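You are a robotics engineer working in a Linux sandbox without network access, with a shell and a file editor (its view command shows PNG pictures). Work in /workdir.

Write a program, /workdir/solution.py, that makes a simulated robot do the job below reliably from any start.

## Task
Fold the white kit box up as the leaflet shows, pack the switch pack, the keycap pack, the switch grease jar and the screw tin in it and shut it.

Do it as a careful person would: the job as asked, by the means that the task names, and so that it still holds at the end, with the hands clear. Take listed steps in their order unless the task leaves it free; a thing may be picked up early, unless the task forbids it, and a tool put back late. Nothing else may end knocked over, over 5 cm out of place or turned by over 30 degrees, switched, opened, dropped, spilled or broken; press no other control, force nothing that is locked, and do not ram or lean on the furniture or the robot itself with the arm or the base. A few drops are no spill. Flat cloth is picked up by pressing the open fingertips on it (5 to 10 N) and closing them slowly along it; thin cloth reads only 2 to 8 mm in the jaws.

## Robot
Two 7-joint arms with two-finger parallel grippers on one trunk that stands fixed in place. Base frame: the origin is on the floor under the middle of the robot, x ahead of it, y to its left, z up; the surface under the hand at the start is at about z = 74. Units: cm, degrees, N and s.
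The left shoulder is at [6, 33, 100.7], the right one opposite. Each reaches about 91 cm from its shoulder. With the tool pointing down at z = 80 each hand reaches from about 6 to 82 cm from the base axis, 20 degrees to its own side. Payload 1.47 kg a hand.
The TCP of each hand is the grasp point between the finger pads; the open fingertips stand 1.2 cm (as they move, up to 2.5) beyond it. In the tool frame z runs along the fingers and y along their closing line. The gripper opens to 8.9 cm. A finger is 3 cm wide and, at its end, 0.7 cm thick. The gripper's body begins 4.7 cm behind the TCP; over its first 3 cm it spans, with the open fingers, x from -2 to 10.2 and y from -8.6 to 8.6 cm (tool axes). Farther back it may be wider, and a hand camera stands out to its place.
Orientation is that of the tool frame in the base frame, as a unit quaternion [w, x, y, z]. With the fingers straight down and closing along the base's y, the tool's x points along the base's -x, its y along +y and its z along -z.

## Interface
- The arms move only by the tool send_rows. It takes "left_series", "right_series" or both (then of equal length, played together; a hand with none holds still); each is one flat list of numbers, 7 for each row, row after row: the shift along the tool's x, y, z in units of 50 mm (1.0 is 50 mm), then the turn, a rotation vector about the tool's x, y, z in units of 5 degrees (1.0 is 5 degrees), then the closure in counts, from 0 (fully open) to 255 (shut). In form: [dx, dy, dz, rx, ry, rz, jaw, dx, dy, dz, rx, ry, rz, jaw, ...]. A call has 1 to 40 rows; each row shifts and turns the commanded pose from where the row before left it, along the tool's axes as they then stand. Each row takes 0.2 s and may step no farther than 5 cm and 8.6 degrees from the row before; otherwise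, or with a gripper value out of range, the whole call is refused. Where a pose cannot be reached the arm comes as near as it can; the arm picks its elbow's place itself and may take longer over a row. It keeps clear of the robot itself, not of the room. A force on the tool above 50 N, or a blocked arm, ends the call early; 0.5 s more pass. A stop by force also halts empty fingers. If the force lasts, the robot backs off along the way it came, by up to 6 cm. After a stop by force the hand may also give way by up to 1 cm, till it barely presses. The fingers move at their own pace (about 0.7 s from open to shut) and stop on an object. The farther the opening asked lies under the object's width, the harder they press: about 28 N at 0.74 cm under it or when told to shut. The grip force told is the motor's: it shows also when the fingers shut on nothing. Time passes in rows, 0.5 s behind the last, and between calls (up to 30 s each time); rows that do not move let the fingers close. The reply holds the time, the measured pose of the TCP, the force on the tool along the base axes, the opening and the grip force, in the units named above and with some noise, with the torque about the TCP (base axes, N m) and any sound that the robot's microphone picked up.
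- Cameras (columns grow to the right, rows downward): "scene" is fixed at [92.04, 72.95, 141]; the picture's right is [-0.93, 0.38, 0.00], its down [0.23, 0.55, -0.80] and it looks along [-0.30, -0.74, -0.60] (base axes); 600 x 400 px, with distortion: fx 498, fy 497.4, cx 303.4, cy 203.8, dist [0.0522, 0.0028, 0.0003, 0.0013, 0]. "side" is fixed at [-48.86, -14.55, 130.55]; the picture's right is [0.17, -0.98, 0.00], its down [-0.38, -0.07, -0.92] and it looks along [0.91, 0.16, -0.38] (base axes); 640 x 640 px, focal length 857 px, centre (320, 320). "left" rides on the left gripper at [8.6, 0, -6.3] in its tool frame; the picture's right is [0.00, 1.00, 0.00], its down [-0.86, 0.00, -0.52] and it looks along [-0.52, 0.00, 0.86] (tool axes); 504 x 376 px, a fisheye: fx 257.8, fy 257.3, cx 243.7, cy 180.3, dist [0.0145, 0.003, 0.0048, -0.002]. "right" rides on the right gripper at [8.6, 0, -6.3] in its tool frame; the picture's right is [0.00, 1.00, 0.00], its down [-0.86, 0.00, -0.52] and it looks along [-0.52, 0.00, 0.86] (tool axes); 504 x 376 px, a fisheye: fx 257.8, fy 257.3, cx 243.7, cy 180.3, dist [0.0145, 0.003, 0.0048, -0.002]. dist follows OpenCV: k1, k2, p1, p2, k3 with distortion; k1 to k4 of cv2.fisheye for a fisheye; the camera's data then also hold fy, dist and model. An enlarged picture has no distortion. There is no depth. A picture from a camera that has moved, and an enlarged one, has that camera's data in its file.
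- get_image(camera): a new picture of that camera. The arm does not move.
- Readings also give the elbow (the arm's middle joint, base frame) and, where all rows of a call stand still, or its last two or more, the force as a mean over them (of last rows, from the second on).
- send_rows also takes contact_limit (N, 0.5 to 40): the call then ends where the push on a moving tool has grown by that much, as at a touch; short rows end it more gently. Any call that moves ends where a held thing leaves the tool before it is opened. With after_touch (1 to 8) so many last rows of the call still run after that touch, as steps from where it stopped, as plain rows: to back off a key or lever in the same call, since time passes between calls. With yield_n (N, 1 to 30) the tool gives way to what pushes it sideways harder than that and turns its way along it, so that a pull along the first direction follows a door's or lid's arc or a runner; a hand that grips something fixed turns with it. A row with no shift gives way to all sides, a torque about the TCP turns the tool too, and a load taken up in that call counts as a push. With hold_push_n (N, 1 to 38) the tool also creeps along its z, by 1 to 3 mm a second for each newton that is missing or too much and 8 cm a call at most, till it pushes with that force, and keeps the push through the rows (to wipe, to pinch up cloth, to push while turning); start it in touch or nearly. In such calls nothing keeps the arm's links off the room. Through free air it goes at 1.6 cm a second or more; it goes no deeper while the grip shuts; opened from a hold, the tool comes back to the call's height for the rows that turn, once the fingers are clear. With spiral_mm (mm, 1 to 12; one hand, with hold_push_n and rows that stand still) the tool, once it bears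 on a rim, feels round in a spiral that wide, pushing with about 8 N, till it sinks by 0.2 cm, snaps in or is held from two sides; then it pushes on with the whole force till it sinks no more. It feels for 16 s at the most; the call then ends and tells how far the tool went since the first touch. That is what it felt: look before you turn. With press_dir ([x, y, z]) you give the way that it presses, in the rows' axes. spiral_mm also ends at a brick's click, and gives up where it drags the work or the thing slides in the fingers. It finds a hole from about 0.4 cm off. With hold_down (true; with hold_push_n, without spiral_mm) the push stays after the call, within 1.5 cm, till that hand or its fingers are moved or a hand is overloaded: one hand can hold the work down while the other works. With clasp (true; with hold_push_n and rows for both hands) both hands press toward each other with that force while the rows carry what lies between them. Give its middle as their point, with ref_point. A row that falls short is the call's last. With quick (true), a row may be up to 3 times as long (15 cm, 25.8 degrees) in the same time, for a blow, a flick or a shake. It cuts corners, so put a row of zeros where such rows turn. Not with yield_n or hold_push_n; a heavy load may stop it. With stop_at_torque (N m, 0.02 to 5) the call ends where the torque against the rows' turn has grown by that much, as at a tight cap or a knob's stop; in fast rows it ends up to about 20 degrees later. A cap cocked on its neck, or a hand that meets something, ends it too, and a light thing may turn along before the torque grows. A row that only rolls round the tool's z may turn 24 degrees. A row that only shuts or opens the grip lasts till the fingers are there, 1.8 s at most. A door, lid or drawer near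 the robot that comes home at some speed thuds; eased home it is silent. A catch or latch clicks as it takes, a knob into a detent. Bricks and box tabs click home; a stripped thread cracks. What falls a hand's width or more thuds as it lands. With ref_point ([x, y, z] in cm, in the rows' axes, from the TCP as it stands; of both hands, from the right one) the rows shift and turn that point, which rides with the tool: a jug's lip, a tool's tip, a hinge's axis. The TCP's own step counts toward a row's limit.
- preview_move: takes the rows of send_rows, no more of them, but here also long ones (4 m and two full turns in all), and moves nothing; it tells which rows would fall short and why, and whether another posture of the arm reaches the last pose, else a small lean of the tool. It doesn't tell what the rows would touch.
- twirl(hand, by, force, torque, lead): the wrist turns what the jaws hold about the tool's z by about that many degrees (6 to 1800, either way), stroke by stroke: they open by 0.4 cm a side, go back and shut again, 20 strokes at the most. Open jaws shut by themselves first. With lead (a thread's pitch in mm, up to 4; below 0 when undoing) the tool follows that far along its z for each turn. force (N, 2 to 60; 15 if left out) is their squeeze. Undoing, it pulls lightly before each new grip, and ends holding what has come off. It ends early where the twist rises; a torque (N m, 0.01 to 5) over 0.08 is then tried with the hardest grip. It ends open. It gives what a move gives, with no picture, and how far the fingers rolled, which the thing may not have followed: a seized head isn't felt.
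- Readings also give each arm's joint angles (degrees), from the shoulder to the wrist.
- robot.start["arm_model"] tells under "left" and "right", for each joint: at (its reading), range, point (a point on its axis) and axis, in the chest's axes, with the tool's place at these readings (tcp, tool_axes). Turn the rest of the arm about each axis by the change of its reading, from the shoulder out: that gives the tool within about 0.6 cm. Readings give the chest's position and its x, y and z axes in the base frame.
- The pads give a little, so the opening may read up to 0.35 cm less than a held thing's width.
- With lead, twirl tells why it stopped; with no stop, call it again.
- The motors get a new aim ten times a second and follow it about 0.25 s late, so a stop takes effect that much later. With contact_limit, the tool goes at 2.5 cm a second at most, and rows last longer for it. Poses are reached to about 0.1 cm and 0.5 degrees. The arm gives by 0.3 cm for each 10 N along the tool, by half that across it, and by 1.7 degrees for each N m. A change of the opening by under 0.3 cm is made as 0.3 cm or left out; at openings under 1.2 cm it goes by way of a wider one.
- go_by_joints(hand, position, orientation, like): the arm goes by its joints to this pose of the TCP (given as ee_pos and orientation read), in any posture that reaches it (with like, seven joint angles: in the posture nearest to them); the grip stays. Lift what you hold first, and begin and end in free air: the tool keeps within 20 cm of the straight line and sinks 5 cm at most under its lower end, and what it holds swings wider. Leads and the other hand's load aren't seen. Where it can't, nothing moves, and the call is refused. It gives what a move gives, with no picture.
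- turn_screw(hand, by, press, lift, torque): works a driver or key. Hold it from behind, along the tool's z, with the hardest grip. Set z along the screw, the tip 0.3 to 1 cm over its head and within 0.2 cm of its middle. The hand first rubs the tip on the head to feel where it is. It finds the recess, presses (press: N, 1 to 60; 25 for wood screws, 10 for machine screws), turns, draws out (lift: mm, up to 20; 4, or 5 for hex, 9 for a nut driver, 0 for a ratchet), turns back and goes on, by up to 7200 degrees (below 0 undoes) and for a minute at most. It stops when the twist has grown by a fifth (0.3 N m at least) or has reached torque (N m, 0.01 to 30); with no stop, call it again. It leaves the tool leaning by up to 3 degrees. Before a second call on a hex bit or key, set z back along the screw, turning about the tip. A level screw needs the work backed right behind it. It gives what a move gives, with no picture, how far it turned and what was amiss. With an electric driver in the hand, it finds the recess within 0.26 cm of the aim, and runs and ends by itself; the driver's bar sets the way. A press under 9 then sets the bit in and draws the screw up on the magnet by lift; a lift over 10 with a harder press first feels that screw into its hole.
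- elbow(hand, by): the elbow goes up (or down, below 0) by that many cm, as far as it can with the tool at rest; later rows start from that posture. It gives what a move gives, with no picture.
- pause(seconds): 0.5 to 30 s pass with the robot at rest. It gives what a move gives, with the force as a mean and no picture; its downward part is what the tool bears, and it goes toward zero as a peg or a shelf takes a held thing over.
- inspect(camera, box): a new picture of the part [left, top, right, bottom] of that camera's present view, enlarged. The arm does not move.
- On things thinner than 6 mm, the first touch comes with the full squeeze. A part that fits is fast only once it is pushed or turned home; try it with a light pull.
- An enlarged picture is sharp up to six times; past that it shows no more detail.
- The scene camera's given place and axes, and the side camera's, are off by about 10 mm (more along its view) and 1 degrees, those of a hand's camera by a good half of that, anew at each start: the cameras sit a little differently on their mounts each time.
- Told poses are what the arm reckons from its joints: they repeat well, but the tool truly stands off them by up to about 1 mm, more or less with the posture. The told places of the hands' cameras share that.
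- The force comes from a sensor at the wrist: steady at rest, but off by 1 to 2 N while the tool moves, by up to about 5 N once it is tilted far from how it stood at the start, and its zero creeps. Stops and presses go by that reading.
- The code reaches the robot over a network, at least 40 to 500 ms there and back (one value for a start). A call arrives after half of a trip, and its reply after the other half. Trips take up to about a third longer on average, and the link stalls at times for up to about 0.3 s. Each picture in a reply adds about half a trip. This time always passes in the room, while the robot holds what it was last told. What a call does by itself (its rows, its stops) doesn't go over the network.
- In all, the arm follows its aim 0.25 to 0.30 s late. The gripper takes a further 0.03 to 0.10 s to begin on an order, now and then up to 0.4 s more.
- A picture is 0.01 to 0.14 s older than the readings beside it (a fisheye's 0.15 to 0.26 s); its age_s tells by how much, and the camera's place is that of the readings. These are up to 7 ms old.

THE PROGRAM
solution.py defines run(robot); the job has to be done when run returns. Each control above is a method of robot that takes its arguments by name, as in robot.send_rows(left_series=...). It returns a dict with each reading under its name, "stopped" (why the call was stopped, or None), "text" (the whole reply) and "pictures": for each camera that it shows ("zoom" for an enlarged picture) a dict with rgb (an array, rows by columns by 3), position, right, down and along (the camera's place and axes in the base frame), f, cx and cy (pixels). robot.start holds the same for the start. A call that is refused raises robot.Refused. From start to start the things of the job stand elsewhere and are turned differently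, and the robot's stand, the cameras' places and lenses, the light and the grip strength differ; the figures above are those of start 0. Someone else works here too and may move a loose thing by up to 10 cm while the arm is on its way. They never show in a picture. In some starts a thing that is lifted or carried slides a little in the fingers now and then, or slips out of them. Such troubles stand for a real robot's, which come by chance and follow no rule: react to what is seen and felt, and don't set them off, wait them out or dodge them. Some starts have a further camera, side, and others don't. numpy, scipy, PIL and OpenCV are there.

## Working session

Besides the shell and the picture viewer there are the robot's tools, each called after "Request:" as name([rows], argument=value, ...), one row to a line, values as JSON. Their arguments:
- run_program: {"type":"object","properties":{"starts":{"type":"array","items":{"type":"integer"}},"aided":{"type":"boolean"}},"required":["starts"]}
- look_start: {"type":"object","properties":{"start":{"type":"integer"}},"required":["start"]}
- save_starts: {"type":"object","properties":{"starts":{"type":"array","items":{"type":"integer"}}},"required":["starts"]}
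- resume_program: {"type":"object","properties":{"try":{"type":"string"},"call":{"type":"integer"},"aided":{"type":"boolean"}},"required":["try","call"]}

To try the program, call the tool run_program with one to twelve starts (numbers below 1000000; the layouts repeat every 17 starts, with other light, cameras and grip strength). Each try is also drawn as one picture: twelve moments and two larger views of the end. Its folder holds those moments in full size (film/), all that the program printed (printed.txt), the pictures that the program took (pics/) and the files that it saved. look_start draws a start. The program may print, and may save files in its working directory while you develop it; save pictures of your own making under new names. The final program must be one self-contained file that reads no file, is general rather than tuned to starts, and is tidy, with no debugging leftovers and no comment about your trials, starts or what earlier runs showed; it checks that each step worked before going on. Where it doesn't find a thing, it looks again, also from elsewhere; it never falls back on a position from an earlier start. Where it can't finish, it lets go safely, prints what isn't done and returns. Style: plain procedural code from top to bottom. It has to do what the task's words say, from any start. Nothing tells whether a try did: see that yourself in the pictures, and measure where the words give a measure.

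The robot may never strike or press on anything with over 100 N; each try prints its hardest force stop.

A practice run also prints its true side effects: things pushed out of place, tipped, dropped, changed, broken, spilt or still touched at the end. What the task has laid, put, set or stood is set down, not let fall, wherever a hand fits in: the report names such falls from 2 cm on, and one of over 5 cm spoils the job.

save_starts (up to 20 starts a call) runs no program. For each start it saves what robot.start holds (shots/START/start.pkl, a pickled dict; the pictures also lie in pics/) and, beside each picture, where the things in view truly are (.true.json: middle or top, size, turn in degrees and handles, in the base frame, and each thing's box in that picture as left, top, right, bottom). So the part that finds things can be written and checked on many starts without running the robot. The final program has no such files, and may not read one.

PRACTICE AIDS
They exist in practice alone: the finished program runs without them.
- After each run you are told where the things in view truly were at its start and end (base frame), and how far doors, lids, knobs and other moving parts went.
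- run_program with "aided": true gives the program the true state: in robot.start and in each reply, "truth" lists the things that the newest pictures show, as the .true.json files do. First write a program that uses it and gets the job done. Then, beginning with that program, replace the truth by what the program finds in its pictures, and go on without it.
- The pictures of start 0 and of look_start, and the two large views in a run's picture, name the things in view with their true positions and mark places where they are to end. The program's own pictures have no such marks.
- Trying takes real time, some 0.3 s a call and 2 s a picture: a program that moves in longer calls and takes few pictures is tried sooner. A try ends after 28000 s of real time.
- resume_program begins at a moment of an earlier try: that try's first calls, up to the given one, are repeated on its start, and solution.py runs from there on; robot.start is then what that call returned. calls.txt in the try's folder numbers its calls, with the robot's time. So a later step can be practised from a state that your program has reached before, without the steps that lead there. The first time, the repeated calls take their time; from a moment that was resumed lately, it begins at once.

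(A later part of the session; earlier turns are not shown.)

```bash
cd /workdir && sed -n 931,1370p solution.py
```

```text
    start = S.angle.get(name, 0)
    jaws(hand, 3)
    travel(hand, grip(start, 5))
    move(hand, [grip(start)], step=1.5)
    jaws(hand, 0)
    move(hand, [grip(a) for a in [*span(start, 95, 4), 95, 95, *span(91, 46, 4), 46]], step=1.2, holding=True)
    jaws(hand, 3)
    position, axes = S.aim[hand]
    move(hand, [(position - 6 * axes[:, 2], axes)])
    jaws(hand, 0)
    picture = look(hand, np.array([2, 27, 18]), U)
    S.angle[name] = S.angle["lid"] = fold_angle(picture, lambda a: flap_edge(a, a), span(0, 60, 0.25))
    return S.angle[name] > 25


def on_base(side):
    """The hold on the base's right (side 1) or left (side -1) half: spot, fingers' direction, camera, newtons."""
    return np.array([4.5 * side, 0, CARD]), leaning((side, 0.4 * side, 0), 15), side * U, 28


def on_lid(u, v, newtons):
    return np.array([u, v, CARD]), leaning(-V, 35), -U, newtons


def set_out():
    """Finds the blank and the place at the table's edge where it is to be folded."""
    S.tint = {hand: tint(S.robot.start["pictures"][hand]) for hand in S.aim}
    S.outline, S.angle = blank_outline(), {}
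    S.lookout = {"right": (np.array([20, 19, 17]), (1, 0.5, 0))}
    jaws("right", 0)
    discover_box()
    S.work = work_place()


def fold_sides():
    home = S.aim["left"]
    while_held(on_base(-1), (crease, "right", "right side"))
    travel("left", home)
    bring_box()
    calibrate_left()
    while_held(on_base(1), (crease, "left", "left side"))


def fold_ears():
    for hand, side in (("left", 1), ("right", -1)):
        while_held(on_base(side), (fold_ear, hand, f"{hand} front ear"), (fold_ear, hand, f"{hand} back ear"))


def fold_front():
    bring_box()
    while_held((np.array([0, 4, CARD]), leaning(V, 30), V, 30), (fold_front_wall, "left", "front wall"))


def press_left_ear():
    while_held(on_base(1), (press_ear, "left", "left back ear"))


def fold_wings_and_flap():
    while_held(on_lid(-3, 17.5, 30), (crease, "right", "right wing"))
    while_held(on_lid(5, 17.5, 30), (crease, "right", "left wing"))
    while_held(on_lid(0, 15.5, 34), (crease, "right", "flap"))


def fold_back_wall():
    while_held(on_base(-1), (press_ear, "right", "right back ear"), (raise_lid, "right", "back wall"))


# ---------------------------------------------------------------------------------- packing

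def red(rgb):
    return rgb[..., 0] > 1.4 * rgb[..., 1] + 8


def yellow(rgb):
    return (np.minimum(rgb[..., 0], rgb[..., 1]) > 1.35 * rgb[..., 2] + 12) & ~red(rgb)


def white(rgb):
    return (rgb.min(axis=-1) > 100) & ~(green(rgb) | red(rgb) | yellow(rgb))


def thing(size, colour, seen, spot, camera, lengthwise=False):
    """A thing to pack: its length, width and height, the colour that it is known by and the size of that patch,
    its spot in the box, the way the hand's camera points there and whether the jaws span its length."""
    return SimpleNamespace(**locals(), round=size[0] == size[1])


THINGS = {"switch pack": thing((6.6, 3.6, 1.9), red, (6.5, 3.5), (-5.4, 0.2), V),
          "keycap pack": thing((6.2, 4.2, 1.6), yellow, (6.2, 4.2), (-0.7, 0.9), -U, True),
          "switch grease jar": thing((3.2, 3.2, 2.0), white, (2.75, 2.75), (5, -1.9), V),
          "screw tin": thing((3.8, 3.8, 1.7), white, (3.7, 3.7), (5.2, 2.3), V)}
GRIP_LOW = 0.5              # the fingertips grip a thing this far over its foot
CARRY = WALL + 1.2          # a thing's foot is carried at this height
FINGER_ROOM = np.array([(-u, v, 0) for u in (11.5, 13, 14.5, 16) for v in range(-11, 12)]
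                       + [(-17.5, 0, 0), (-15, 17.7, 0), (-16.3, 17.7, 0)])     # where fingers work on the box's left


def on_table(points, margin):
    u, v, _ = np.moveaxis(local(points, S.table), -1, 0)
    return (u < -margin) & (v > margin) & (v < S.depth - margin)


def spot_thing(picture, name):
    """Where a picture shows a thing, as (x, y, yaw of its length); None if it doesn't."""
    item, position = THINGS[name], eye(picture)[0]
    cells = grid(position, 34, 0.1)
    mask = np.uint8(item.colour(colours(picture, cells + UP * item.size[2])))
    found = []
    for contour in cv2.findContours(cv2.morphologyEx(mask, cv2.MORPH_CLOSE, np.ones((3, 3))),
                                    cv2.RETR_LIST, cv2.CHAIN_APPROX_SIMPLE)[0]:
        shape = np.float32(0.1 * cv2.convexHull(contour)[:, 0] + cells[0, 0, :2] - position[:2])
        area = cv2.contourArea(shape)
        if area > 4 and not item.round:
            # A pack's sides show too: its footprint is what the patch covers at its top's height and on the table.
            foot = shape * np.float32(1 + item.size[2] / (position[2] - TABLE_Z - item.size[2]))
            area, shape = cv2.intersectConvexConvex(shape, foot)
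        if area > 4:
            middle, sides, yaw = cv2.minAreaRect(shape)
            misfit = np.abs(np.sort(sides)[::-1] - item.seen).sum()
            circle = np.pi * cv2.minEnclosingCircle(contour)[1] ** 2
            full = cv2.contourArea(contour) > 0.76 * circle if item.round else area > 0.86 * np.prod(sides)
            if misfit < 0.9 and full:
                found.append((misfit, *(position[:2] + middle), yaw + 90 * (sides[1] > sides[0])))
    found = [place for _, *place in sorted(found) if on_table(place, 0)]
    return np.array(found[0]) if found else None


def find_thing(name):
    """Scans the table beside the box for a thing; returns its place and the picture that shows it."""
    for v, camera in ((15, V), (7, -U), (15, V - U), (15, V + U)):
        for u in (-45, -60, -30):
            picture = look("left", np.array([u, v, 17]), camera, S.table)
            place = spot_thing(picture, name)
            if place is not None:
                return place, picture
    raise Stuck(f"the {name} was not found")


def covers(name, place, points, margin):
    """Which of these points lie over or under a thing at a place."""
    return (abs(local(points, place)[..., :2]) < np.array(THINGS[name].size[:2]) / 2 + margin).all(axis=-1)


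def in_the_way(picture):
    """The things to pack that a picture shows lying where the fingers have to work."""
    places = {name: spot_thing(picture, name) for name in THINGS}
    return [name for name, place in places.items()
            if place is not None and covers(name, place, placed(FINGER_ROOM, S.box), 0.6).any()]


def clutter(pictures, around, name=None):
    """A square of points round a place, and how far each is from anything on the table and from anything big.

    The named thing, which stands at that place, doesn't count.
    """
    cells = grid(around, 40, 0.25)
    rgb = np.array([colours(picture, cells) for picture in pictures])
    taken = ~green(rgb).any(axis=0) & on_table(cells, 1)
    for part in np.linspace(0, 1, 4) if name else ():
        position = eye(pictures[-1])[0]
        rise = part * THINGS[name].size[2] / (position[2] - TABLE_Z)
        taken &= ~covers(name, around, cells + rise * (position - cells), 0.4)
    low = cv2.morphologyEx(np.uint8(taken), cv2.MORPH_OPEN, np.ones((5, 5)))
    tall = cv2.morphologyEx(np.uint8(taken & (rgb[..., 0] > 55).any(axis=0)), cv2.MORPH_OPEN, np.ones((25, 25)))
    return cells, *(0.25 * cv2.distanceTransform(1 - mask, cv2.DIST_L2, 5) for mask in (low, tall))


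def gripping(where, camera, lean, width, lift=0.0, back=0.0):
    """The pose with the jaws this wide round a thing at where, raised by lift and drawn back along the fingers."""
    aside = FINGER * sin(lean)
    return pose((0, 0, GRIP_LOW + (FINGER - aside) * sin(lean) + lift), leaning(-camera, lean), camera,
                (-aside, 0, tip_length(width) + back), where)


def choose_grip(name, place, pictures, tries):
    """How a thing is best gripped: the camera's direction in its frame, the hand's lean, its width in the jaws,
    and whether it can go straight into the box like that, which counts for more with each try."""
    item = THINGS[name]
    cells, low, tall = clutter(pictures, place, name)
    ahead = unit((placed((0, 0, 0), place) - shoulder("left")) * (1, 1, 0)) @ turn(UP, place[2])
    now = S.aim["left"][1][:, 1] @ turn(UP, place[2])

    def least(gaps, xs, ys, camera):
        spots = [x * camera + y * np.cross(UP, camera) for x in xs for y in ys]
        columns, rows, _ = np.rint((placed(spots, place) - cells[0, 0]) * 4).astype(int).T
        return gaps[rows, columns].min()

    found = []
    for angle in range(0, 360, 10):
        camera = turn(UP, angle) @ U
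        skew = 0 if item.round else abs((angle + 45) % 90 - 45)
        lengthwise = abs(sin(angle)) > 0.7
        width = item.size[0 if lengthwise else 1]
        leans = [lean for lean in (0, *range(10, 56, 5)) if reaches("left", gripping(place, camera, lean, width))
                 and reaches("left", gripping(place, camera, lean, width, CARRY))]
        if leans and skew <= (10 if lengthwise else 20) and camera @ ahead > cos(155):
            direct = leans[0] == 0 and skew == 0 and (item.round or lengthwise == item.lengthwise)
            finger, alike = width / 2 + 1.5, np.cross(camera, UP) @ now
            cost = ((4 + 2 * tries) * (not direct) + skew / 5 + leans[0] / 10 - camera @ ahead
                    - alike - (len(pictures) > 1 and alike > cos(6))
                    + 8 * max(0, 0.9 - least(low, (-1.3, 0, 1.3), (-finger, finger), camera))
                    + 3 * max(0, 2 - least(tall, (-4, 0, 4), (-5, 5), camera))
                    + 3 * max(0, 2 - least(tall, (7, 10), (0,), camera)) * (leans[0] < 20))
            found.append((cost, angle, leans[0], width + 3 * sin(skew), direct))
    if not found:
        raise Stuck(f"the {name} is out of reach")
    _, angle, lean, width, direct = min(found)
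    return SimpleNamespace(camera=turn(UP, angle) @ U, lean=lean, width=width, direct=direct)


def take(name, tries):
    """Picks a thing up; returns its grip and the pictures of its surroundings, or None if it was missed."""
    place, overview = find_thing(name)
    pictures = [overview]
    for _ in range(4):
        grip = choose_grip(name, place, pictures, tries)
        wide = min(OPEN, grip.width + 2)
        over = gripping(place, grip.camera, grip.lean, wide, back=9)
        if len(pictures) > 1 and distance(S.aim["left"], over) < 4:
            break
        jaws("left", wide)
        travel("left", over, 16)
        pictures = [overview, photograph("left")]
        closer = spot_thing(pictures[1], name)
        if closer is None:
            if not tries:
                return None
            grip.direct = False     # known from afar only, it is first taken to a spot where it shows better
            break
        place = closer
    else:
        return None
    move("left", [(*gripping(place, grip.camera, grip.lean, wide, back=back), wide) for back in (9, 4.5, 4.5)])
    if not move("left", [gripping(place, grip.camera, grip.lean, wide)], step=0.4, contact_limit=4):
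        jaws("left", 0)
        if grip.width - 1.8 < opening("left") < grip.width + 0.8:
            grip.width = opening("left")
            if not shift("left", CARRY * UP, step=1.5, holding=True):
                return grip, pictures
        jaws("left", wide)
    move("left", [over])
    return None


def carry(goal):
    """Takes what the left hand holds across to a pose; tells whether it is still in the jaws."""
    if move("left", route("left", S.aim["left"], goal), holding=True) == "out of reach":
        raise Stuck("a thing could not be carried to its place")
    return opening("left") > 1


def set_down(grip, where, camera, floor):
    """Lowers what the left hand holds till it stands at where, and lets it go; tells whether it did."""
    if not carry(gripping(where, camera, grip.lean, grip.width, CARRY)):
        return False
    goal = gripping(where, camera, grip.lean, grip.width, floor)
    touch("left", CARRY - floor, holding=True)
    if opening("left") > 1 and measured("left")[0][2] > goal[0][2] + 2:
        shift("left", 2 * UP)
        return False
    stood = opening("left") > 1
    jaws("left", grip.width + 1)
    shift("left", 11 * UP, step=2)
    return stood


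def free_spot(pictures):
    """A clear place on the table that the left hand reaches upright, and the way from its shoulder to it."""
    cells, low, tall = clutter(pictures, S.aim["left"][0])
    ways = (cells - shoulder("left"))[..., :2]
    beside = cKDTree(placed(FINGER_ROOM, S.box)).query(cells, distance_upper_bound=5)[0]
    cost = (np.maximum(0, 9 - low) + np.maximum(0, 13 - tall) + np.maximum(0, 5 - beside) + 100 * ~on_table(cells, 6)
            + 10 * np.maximum(0, 5.5 - low) + 2 * np.maximum(0, abs(np.linalg.norm(ways, axis=2) - 55) - 12)
            + 0.02 * np.linalg.norm(cells - S.aim["left"][0], axis=2))
    best = np.unravel_index(cost.argmin(), cost.shape)
    return np.r_[cells[best][:2], np.degrees(np.arctan2(*ways[best][::-1]))]


def clear_way():
    """Moves any of the things to pack that lies in the fingers' way to a free spot."""
    for tries in range(4):
        names = in_the_way(look("left", np.array([-12, 2, 17]), -U))
        if not names:
            break
        taken = take(names[0], tries)
        if taken:
            set_down(taken[0], free_spot(taken[1]), U, 0)
        jaws("left", 0)


def stow(name, grip):
    """Sets the thing in the jaws down at its spot in the box, unless it slips out on the way."""
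    def at(u, v):
        return np.r_[placed((u, v, 0), S.box)[:2], S.box[2]]

    item = THINGS[name]
    for tries in range(3):
        if not carry(gripping(at(-15, -2), item.camera, 0, grip.width, CARRY)):
            return
        if tries or not in_place("right"):
            find_box()
            travel("left", gripping(at(*item.spot), item.camera, 0, grip.width, CARRY), holding=True)
        if set_down(grip, at(*item.spot), item.camera, CARD) or opening("left") < 1:
            return
    raise Stuck(f"the {name} did not go down into the box")


def contents():
    """Finds the box and returns the pattern of light and dark inside it, in cells of a square millimetre."""
    picture = find_box()
    u, v = np.meshgrid(np.arange(-9, 9, 0.1), np.arange(-4.8, 5, 0.1))
    shade = np.log(10 + colours(picture, placed(np.dstack([u, v, np.full(u.shape, 2)]), S.box)).min(axis=2))
    return cv2.GaussianBlur(shade, (0, 0), 1.5) - cv2.GaussianBlur(shade, (0, 0), 8)


def pack(name, before):
    """Puts a thing into the box, by way of a free spot on the table if it can't be gripped right where it lies.

    Returns the box's contents once they differ from those before.
    """
    for tries in range(9):
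        taken = take(name, tries)
        if taken:
            grip, pictures = taken
            if not grip.direct:
                set_down(grip, free_spot(pictures), U, 0)
                continue
            stow(name, grip)
            after = contents()
            if np.sum(abs(after - before) > 0.15) > 300:
                return after
    raise Stuck(f"the {name} could not be packed")


def pack_things():
    S.lookout["left"] = (np.array([0, -2, 17]), V)
    inside = contents()
    for name in THINGS:
        inside = pack(name, inside)


# ---------------------------------------------------------------------------------- shutting

def ridge(wall, lid):
    """The fold between lid and flap, with the back wall and the lid at these angles to the table."""
    return BACK + 4.5 * U + 4.83 * spoke(V, wall) + 11.29 * spoke(V, lid)


def behind_lid(wall, lid, lean, width, back=3.0):
    """The pose with the jaws astride the ridge and the rear finger on the lid, that far back from it."""
    along = leaning(V, lean)
    way = along if lid < 90 - lean else -spoke(V, lid)
    point = ridge(wall, lid) + CARD / 2 * spoke(V, lid - 90) + back * way
    return (*pose(point, along, U, (0, -width / 2, tip_length(width))), width)


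def astride(wall, lid, flap):
    """The same, with the front finger holding the flap bent to an angle."""
    _, across, up = -3 * spoke(V, lid) - 2.6 * spoke(V, lid + flap) + CARD / 2 * (
        spoke(V, lid - 90) - spoke(V, lid + flap - 90))
    return behind_lid(wall, lid, -np.degrees(np.arctan2(up, across)), np.hypot(across, up))


def swing_lid_shut():
    """Swings the lid over, steers its flap in behind the front wall and presses it down."""
    first = S.angle["back wall"] - 3, S.angle["lid"] - 3
    jaws("right", OPEN)
    position, axes, _ = behind_lid(*first, 25, OPEN, 1.5)
    travel("right", (position + turn(UP, S.box[2]) @ V * 1.5, axes), 19)
    swing = [(a, a, 25, 1.5) for a in span(first[0], 61, 4)] + [
        (66, 68, 24, 1.7), (73, 77, 22, 1.9), (81, 87, 20, 2.2), (87, 96, 20, 2.5), (90, 105, 20, 2.8),
        (90, 115, 20, 3), (90, 125, 20, 3), (90, 135, 20, 3), (90, 135, 20, 3)]
    swing = [(wall, max(lid, min(wall + first[1] - first[0], 135)), *rest) for wall, lid, *rest in swing]
    tuck = ((90, 135, 72), (90, 135, 72), (88, 140, 78), (86, 145, 83), (84, 149, 87), (82, 153, 90),
            (82, 153, 90), (80, 157, 93), (79, 160, 95), (79, 163, 95), (79, 163, 95))
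    for poses in ([behind_lid(wall, lid, lean, OPEN, back) for wall, lid, lean, back in swing],
                  [behind_lid(90, 135, 20, width) for width in span(OPEN, 4.8, 0.6)],
                  [astride(*angles) for angles in tuck],
                  [behind_lid(82, 165, -15, 4.2), behind_lid(84, 167, 0, 4.5), behind_lid(86, 170, 10, 4.5)]):
        move("right", poses, step=1, degrees=4)
    move("right", [behind_lid(88, a, 10, 4.5) for a in range(172, 186, 2)], step=0.4, contact_limit=10)
    lift_off("right", 8)


def is_shut():
    """Whether the back wall stands up and the lid lies so low that the sides' cut edges show beside it."""
    picture = look("left", 17 * UP, V)
    along = np.linspace(-1, 1, 15)[:, None]
    rims = [fold_angle(picture, lambda u: (side * u, -2.7, WALL) + 2.7 * along * V, span(9.4, 11.2, 0.05))
            for side in (1, -1)]
    return all(rims) and green(colours(picture, placed((0, 7.6, WALL) + 8 * along * U, S.box))).mean() > 0.8


def shut_lid():
    for _ in range(3):
        hold("left", np.array([-7, -5.75, WALL]), leaning((-0.6, -1, 0), 30), -V, 18, (-FINGER, 0, TIP))
        swing_lid_shut()
        let_go("left")
        if is_shut():
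            return
        S.angle["lid"] = fold_angle(look("right", np.array([16, 6, 24]), U),
                                    lambda a: flap_edge(S.angle["back wall"], a), span(20, 140, 0.25))
        if not S.angle["lid"]:
            break
    raise Stuck("the lid did not stay shut")


# ---------------------------------------------------------------------------------- the job

def stand_down():
    """Sets down whatever a hand carries, lets go of the box and raises both hands."""
    for hand in S.aim:
        try:
            if S.width[hand] == 0 and opening(hand) > 1.5:
                touch(hand, tip(hand)[2] - GRIP_LOW, holding=True)
            withdraw(hand)
        except (Stuck, S.robot.Refused) as trouble:
            print(f"The {hand} hand could not be taken clear: {trouble}.")


def run(robot):
    steps = [(set_out, "find the blank"),
             (fold_sides, "fold the sides up"),
             (fold_ears, "fold the four ears in"),
             (fold_front, "roll and lock the front wall"),
             (press_left_ear, "square the left back ear"),
             (fold_wings_and_flap, "fold the lid's wings and flap"),
             (fold_back_wall, "fold the back wall"),
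             (pack_things, "pack the four things"),
             (shut_lid, "shut the lid")]
    wake(robot)
    for number, (step, _) in enumerate(steps):
        try:
            step()
        except (Stuck, robot.Refused) as trouble:
            print(f"Stopped: {trouble}. Not done: {'; '.join(words for _, words in steps[number:])}.")
            stand_down()
            return
    print("The box is folded, packed and shut.")
```

```bash
cd /workdir && cp -r src /tmp/src_080 && cp solution.py /tmp/solution_080.py; cat dev/v.py; cat dev/build.sh; ls dev; tail -75 runs/080_start4122/calls.txt | head -5; ls runs/080_start4122/pics | tail -70 | tr '\n' ' '
```

```text
import sys,json,glob,pickle,time; sys.path.insert(0,'/workdir/dev')
for f in sorted(glob.glob('/workdir/src/[0-9]_*.py')): exec(open(f).read())
np.set_printoptions(precision=2,suppress=True,linewidth=200)
def develop(p,h,first=None): return dict(p,hand=h,rgb=np.float32(p['rgb']*(200/tint(first or p))))
def load(f):
    import os
    p=json.load(open(f[:-4]+'.json')); p['rgb']=cv2.imread(f)[...,::-1].copy(); h=f.split('_')[-1][:-4]; g=f'{os.path.dirname(f)}/000_{h}.png'
    if getattr(S,'tint',None): return dict(p,hand=h,rgb=np.float32(p['rgb']*(200/S.tint[h])))
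    return develop(p,h,dict(rgb=cv2.imread(g)[...,::-1].copy()))
def reset():
    S.mount={'left':np.zeros(6),'right':np.zeros(6)}; S.outline=blank_outline(); S.box=np.zeros(3)
def draw(p):
    im=cv2.resize(np.uint8(p['rgb'][...,::-1].clip(0,255)),None,fx=1.5,fy=1.5)
    rays,pts,ns=sightings(p,.4); m=misses(p,rays,pts,ns)
    def px(d):
        r=np.hypot(d[:,0],d[:,1]); a=np.arctan2(r,d[:,2]); s=a*np.polyval([*p['dist'][::-1],1],a*a)/r
        return (np.c_[p['cx']+p['f']*d[:,0]*s,p['cy']+p['fy']*d[:,1]*s]+.5)*1.5
    o=np.vstack(list(S.outline.values())); pos,ax=eye(p)
    for q in px((placed(o[:,:3],S.box)-pos)@ax): cv2.circle(im,tuple(int(x) for x in q),1,(255,0,0),-1)
    for q,e in zip(px(rays),m): cv2.circle(im,tuple(int(x) for x in q),2,(0,255,0) if abs(e)<.15 else (0,0,255),-1)
    return im
def sheet(ims,cols=2):
    ims=ims+[ims[0]*0]*(-len(ims)%cols); cv2.imwrite('/workdir/dev/m.png',np.vstack([np.hstack(ims[k:k+cols]) for k in range(0,len(ims),cols)]))
def calls(run):
    run=glob.glob(f'/workdir/runs/{run}')[0]; return [int(f[-7:-4]) for f in sorted(glob.glob(run+'/p[0-9]*.pkl'))]
def state(run,n):
    ns=calls(run); run=glob.glob(f'/workdir/runs/{run}')[0]; d=pickle.load(open(f'{run}/p{n:03d}.pkl','rb')); S.box,S.mount,S.outline,S.angle=d['box'],d['mount'],d['outline'],d['angle']; S.truth=d['truth']; S.tint=d.get('tint')
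    fs=sorted((f for f in glob.glob(run+'/pics/*.png') if '/000_' not in f),key=lambda f:int(f.split('/')[-1].split('_')[0]))
    return load(fs[ns.index(n)-len(ns)])
def label(im,t): cv2.putText(im,str(t),(5,20),0,.7,(0,0,255),2); return im
def raw(p,k=1): return cv2.resize(np.uint8(p['rgb'][...,::-1].clip(0,255)),None,fx=k,fy=k)
#!/bin/bash
# usage: build.sh [extra.py]  -> solution.py with tracing
cd /workdir; cat src/[0-9]_*.py $1 dev/trace.py > solution.py; python3 -c "import ast;ast.parse(open('solution.py').read())"; python3 -m pyflakes solution.py 2>/dev/null | head
build.sh
cams.json
ed.py
fitc.py
geom.py
k.py
lay.py
lg.sh
lib.py
m.png
mk.sh
mkstate.py
mont.py
o2.py
o3.py
o4.py
ortho.py
resume.sh
scenes0.png
scenes1.png
sum.sh
summ.py
tab.py
tables.json
trace.py
v.py
508 922.4 s send_rows
509 927.0 s send_rows
510 928.0 s send_rows
511 930.0 s send_rows
512 930.7 s send_rows
438_right.json 438_right.png 451_right.json 451_right.png 456_right.json 456_right.png 459_left.json 459_left.png 462_left.json 462_left.png 466_left.json 466_left.png 478_left.json 478_left.png 483_left.json 483_left.png 488_left.json 488_left.png 495_right.json 495_right.png 501_right.json 501_right.png 504_left.json 504_left.png 507_left.json 507_left.png 512_left.json 512_left.png 524_left.json 524_left.png 528_left.json 528_left.png 532_left.json 532_left.png 539_right.json 539_right.png 544_left.json 544_left.png 548_left.json 548_left.png 552_left.json 552_left.png 559_right.json 559_right.png 565_right.json 565_right.png 568_left.json 568_left.png 572_left.json 572_left.png 577_left.json 577_left.png 589_left.json 589_left.png 593_left.json 593_left.png 600_right.json 600_right.png 606_right.json 606_right.png 609_left.json 609_left.png 611_right.json 611_right.png 613_left.json 613_left.png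 621_right.json 621_right.png 636_left.json 636_left.png 
```

View /workdir/runs/080_start714/film.png

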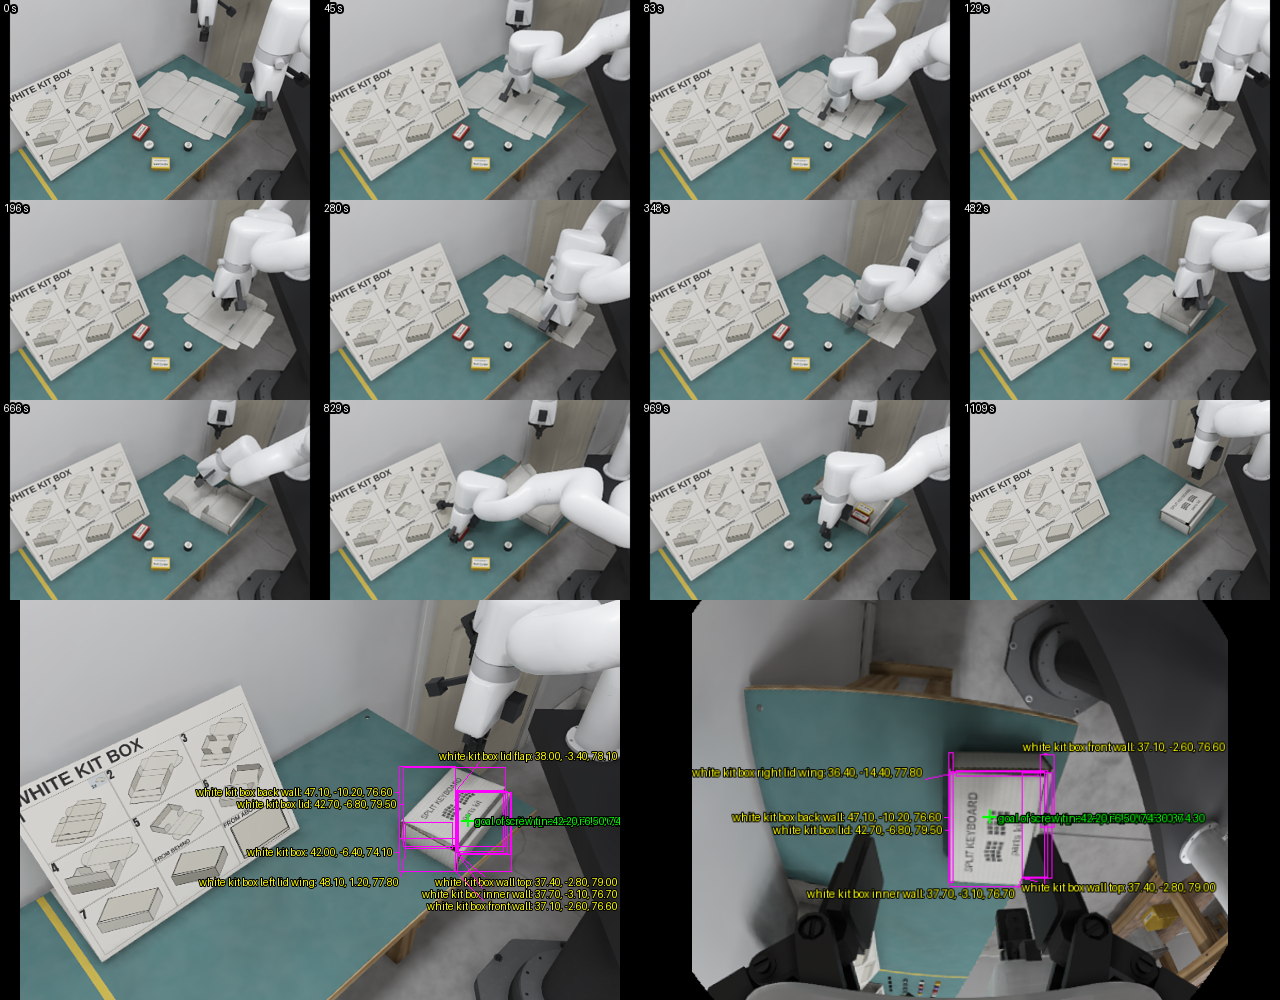

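```bash
cd /workdir && cat > /tmp/a.py <<'E'
import cv2,numpy as np,glob,sys
run=sys.argv[1]; n=int(sys.argv[2]); m=int(sys.argv[3]) if len(sys.argv)>3 else 0
fs=sorted(glob.glob(f'/workdir/runs/{run}/pics/*.png'),key=lambda f:int(f.split('/')[-1].split('_')[0]))
fs=fs[-n:len(fs)-m]
ims=[]
for f in fs:
    im=cv2.resize(cv2.imread(f),(400,300)); cv2.putText(im,f.split('/')[-1],(5,20),0,.6,(0,0,255),2); ims.append(im)
ims+= [ims[0]*0]*(-len(ims)%4)
cv2.imwrite(sys.argv[4] if len(sys.argv)>4 else '/workdir/dev/m.png',np.vstack([np.hstack(ims[k:k+4]) for k in range(0,len(ims),4)]))
E
python /tmp/a.py 080_start4122 27 7 /workdir/dev/m1.png; python /tmp/a.py 080_start714 8 0 /workdir/dev/m2.png; python /tmp/a.py 080_start712 8 0 /workdir/dev/m3.png; tail -25 runs/080_start714/calls.txt; cat dev/trace.py; cat dev/resume.sh; cat dev/mkstate.py
```

```text
543 1052.6 s get_image
544 1054.3 s send_rows
545 1057.9 s send_rows
546 1058.9 s send_rows
547 1067.5 s send_rows
548 1070.0 s send_rows
549 1074.4 s send_rows
550 1077.2 s send_rows
551 1079.4 s send_rows
552 1081.9 s send_rows
553 1085.1 s send_rows
554 1086.1 s send_rows
555 1087.8 s go_by_joints
556 1089.6 s send_rows
557 1091.0 s send_rows
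558 1098.8 s send_rows
559 1099.8 s send_rows
560 1100.7 s send_rows
561 1101.0 s get_image
562 1103.9 s send_rows
563 1104.9 s send_rows
564 1105.1 s get_image
565 1106.5 s send_rows
566 1107.6 s send_rows
567 1108.8 s send_rows


# ---- dev tracing
import time as _time, traceback as _tb, json as _json, pickle as _pickle
_log=open('log.txt','w'); _T={}; _D=[0]; _t0=_time.time(); _N=dict(calls=0,pics=0)
np.set_printoptions(precision=2,suppress=True,linewidth=200)
def say(*a): print('  '*_D[0]+' '.join(str(x) for x in a),file=_log); _log.flush()
def _short(n): return ''.join(w[0] for w in n[14:].split())
def _angles(): return ' '.join(f"{_short(n)}{'=' if t.get('seen',0)>=_N['calls']-1 else '~'}{t['now']:.0f}" for n,t in sorted(_T.items()) if 'now' in t and abs(t['now'])>.5)
def _boxerr():
    b=_T.get('white kit box')
    if not b: return ''
    d=local([*b['centre'][:2],74],S.box); return f"err({d[0]:.2f},{d[1]:.2f},{(b['yaw']-S.box[2]+180)%360-180:.1f})"
def _strip():
    g=lambda n,k: np.round(local(np.ravel(_T['white kit box'+n][k])[:3],S.box)[1:],1).tolist()
    try: return f" | box{g('','centre')} t{_T['white kit box']['tilt']} wt{g(' wall top','pivot')} iw{g(' inner wall','pivot')} h{g(' inner wall','handles')}"
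    except KeyError: return ''
class _Robot:
    def __init__(s,r): s.r=r; s.start=r.start; s.Refused=r.Refused; s.note(r.start)
    def note(s,r):
        for t in r.get('truth') or []: _T[t['name']]=dict(t,seen=_N['calls'])
    def __getattr__(s,n):
        def f(**k):
            r=getattr(s.r,n)(**k); s.note(r); _N['calls']+=1
            if n=='get_image':
                _N['pics']+=1; _pickle.dump(dict(box=S.box,mount=S.mount,truth=dict(_T),outline=getattr(S,'outline',None),angle=getattr(S,'angle',None),tint=S.tint),open(f"p{_N['calls']:03d}.pkl",'wb'))
            ex=[l for l in r['text'].split('\n') if l and not l.startswith(('time_s','left_','right_','chest','left joints','right joints','stops so far')) and 'as much as was asked' not in l and 'hardest press of' not in l] if n!='get_image' else []
            if ex: say('>>',_N['calls'],[e[:260] for e in ex])
            if n=='send_rows' and _V:
                h='left' if 'left_series' in k else 'right'; S.reply=r
                say('.',_N['calls'],h[0],len(k[h+'_series'])//7,'tip',tip(h),'F',force(h),'w',opening(h),_angles() if _V==2 else np.round(r[h+'_joint angles']).astype(int).tolist() if _V==3 else _angles()+_strip() if _V==4 else '')
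            return r
        return f
_V=0
def _trace(name,verbose=None):
    f=globals()[name]
    def g(*a,**k):
        global _V
        v=_V
        if verbose is not None: _V=verbose
        tag=name+' '+' '.join(str(x) for x in a if isinstance(x,(str,int)))
        if verbose is not None: say('{',tag,'call',_N['calls'],'t',S.reply['time_s'])
        _D[0]+=1
        try: r=f(*a,**k)
        finally: _D[0]-=1; _V=v
        if name=='fit_box': say('fit',_N['calls'],r.round().astype(int).tolist(),S.box,_boxerr())
        elif name=='fold_angle': say('angle',_N['calls'],r,'|',_angles())
        elif name=='bear_down': say('bear',a[0],'tip',tip(a[0]),'F',force(a[0]),'q',S.reply[a[0]+'_joint angles'])
        else: say('}',tag,'->',r if isinstance(r,(bool,np.bool_,str)) or isinstance(r,np.ndarray) and r.size<9 else '','call',_N['calls'],'t',S.reply['time_s'],_angles() if verbose is not None else '')
        return r
    globals()[name]=g
for _n in ('fit_box','fold_angle','bear_down','work_place','search_box'): _trace(_n)
for _n,_v in TRACE.items(): _trace(_n,_v)
def run(robot):
    import base64
    r=_Robot(robot); first=0
    try:
        if robot.start['time_s']>0:
            STATE,code=STATES[min(STATES,key=lambda t:abs(t-robot.start['time_s']))]
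            d=_pickle.loads(base64.b64decode(STATE))
            if code: STEPS[d['step']:]=code.split('|')
            first=d.pop('step'); _T.update(d.pop('truth')); vars(S).update(d); S.robot,S.reply=r,robot.start; _N['calls']=S.__dict__.pop('calls')
        else: wake(r)
        for k,name in list(enumerate(STEPS))[first:]:
            if k>first:
                S.reply=r.pause(seconds=.5)
                _pickle.dump(dict({a:b for a,b in vars(S).items() if a not in('robot','reply')},step=k,truth=_T,calls=_N['calls']),open(f'state{k}.pkl','wb'))
            say('=== STEP',k,name,'call',_N['calls'],'t',S.reply['time_s'])
            exec(name+'()' if name.isidentifier() else name,globals())
    except Exception: say(_tb.format_exc()[-700:])
    say('END',_N,'t',S.reply['time_s'],'real',round(_time.time()-_t0),_angles())
#!/bin/bash
# usage: resume.sh extra.py rundir:step[:code] ...
cd /workdir; python3 - "$@" <<'P'
import sys,base64,pickle
out={}
for a in sys.argv[2:]:
    run,step,*code=a.split(':',2); b=open(f'runs/{run}/state{step}.pkl','rb').read(); n=pickle.loads(b)['calls']
    t=[float(l.split()[1]) for l in open(f'runs/{run}/calls.txt') if l.split()[0]==str(n)][0]
    out[t]=(base64.b64encode(b),code[0] if code else None); print('resume',run,'call',n,'t',t)
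open('/tmp/extra.py','w').write(open(sys.argv[1]).read()+f'\nSTATES={out!r}\n')
P
dev/build.sh /tmp/extra.py
# mkstate.py run step call : state{call}.pkl from state{step}.pkl and p{call}.pkl
import sys,pickle
run,step,n=sys.argv[1],int(sys.argv[2]),int(sys.argv[3])
d=pickle.load(open(f'runs/{run}/state{step}.pkl','rb')); p=pickle.load(open(f'runs/{run}/p{n:03d}.pkl','rb'))
d.update(box=p['box'],mount=p['mount'],outline=p['outline'],angle=p['angle'],truth=p['truth'],calls=n)
pickle.dump(d,open(f'runs/{run}/state{n}.pkl','wb'))
```

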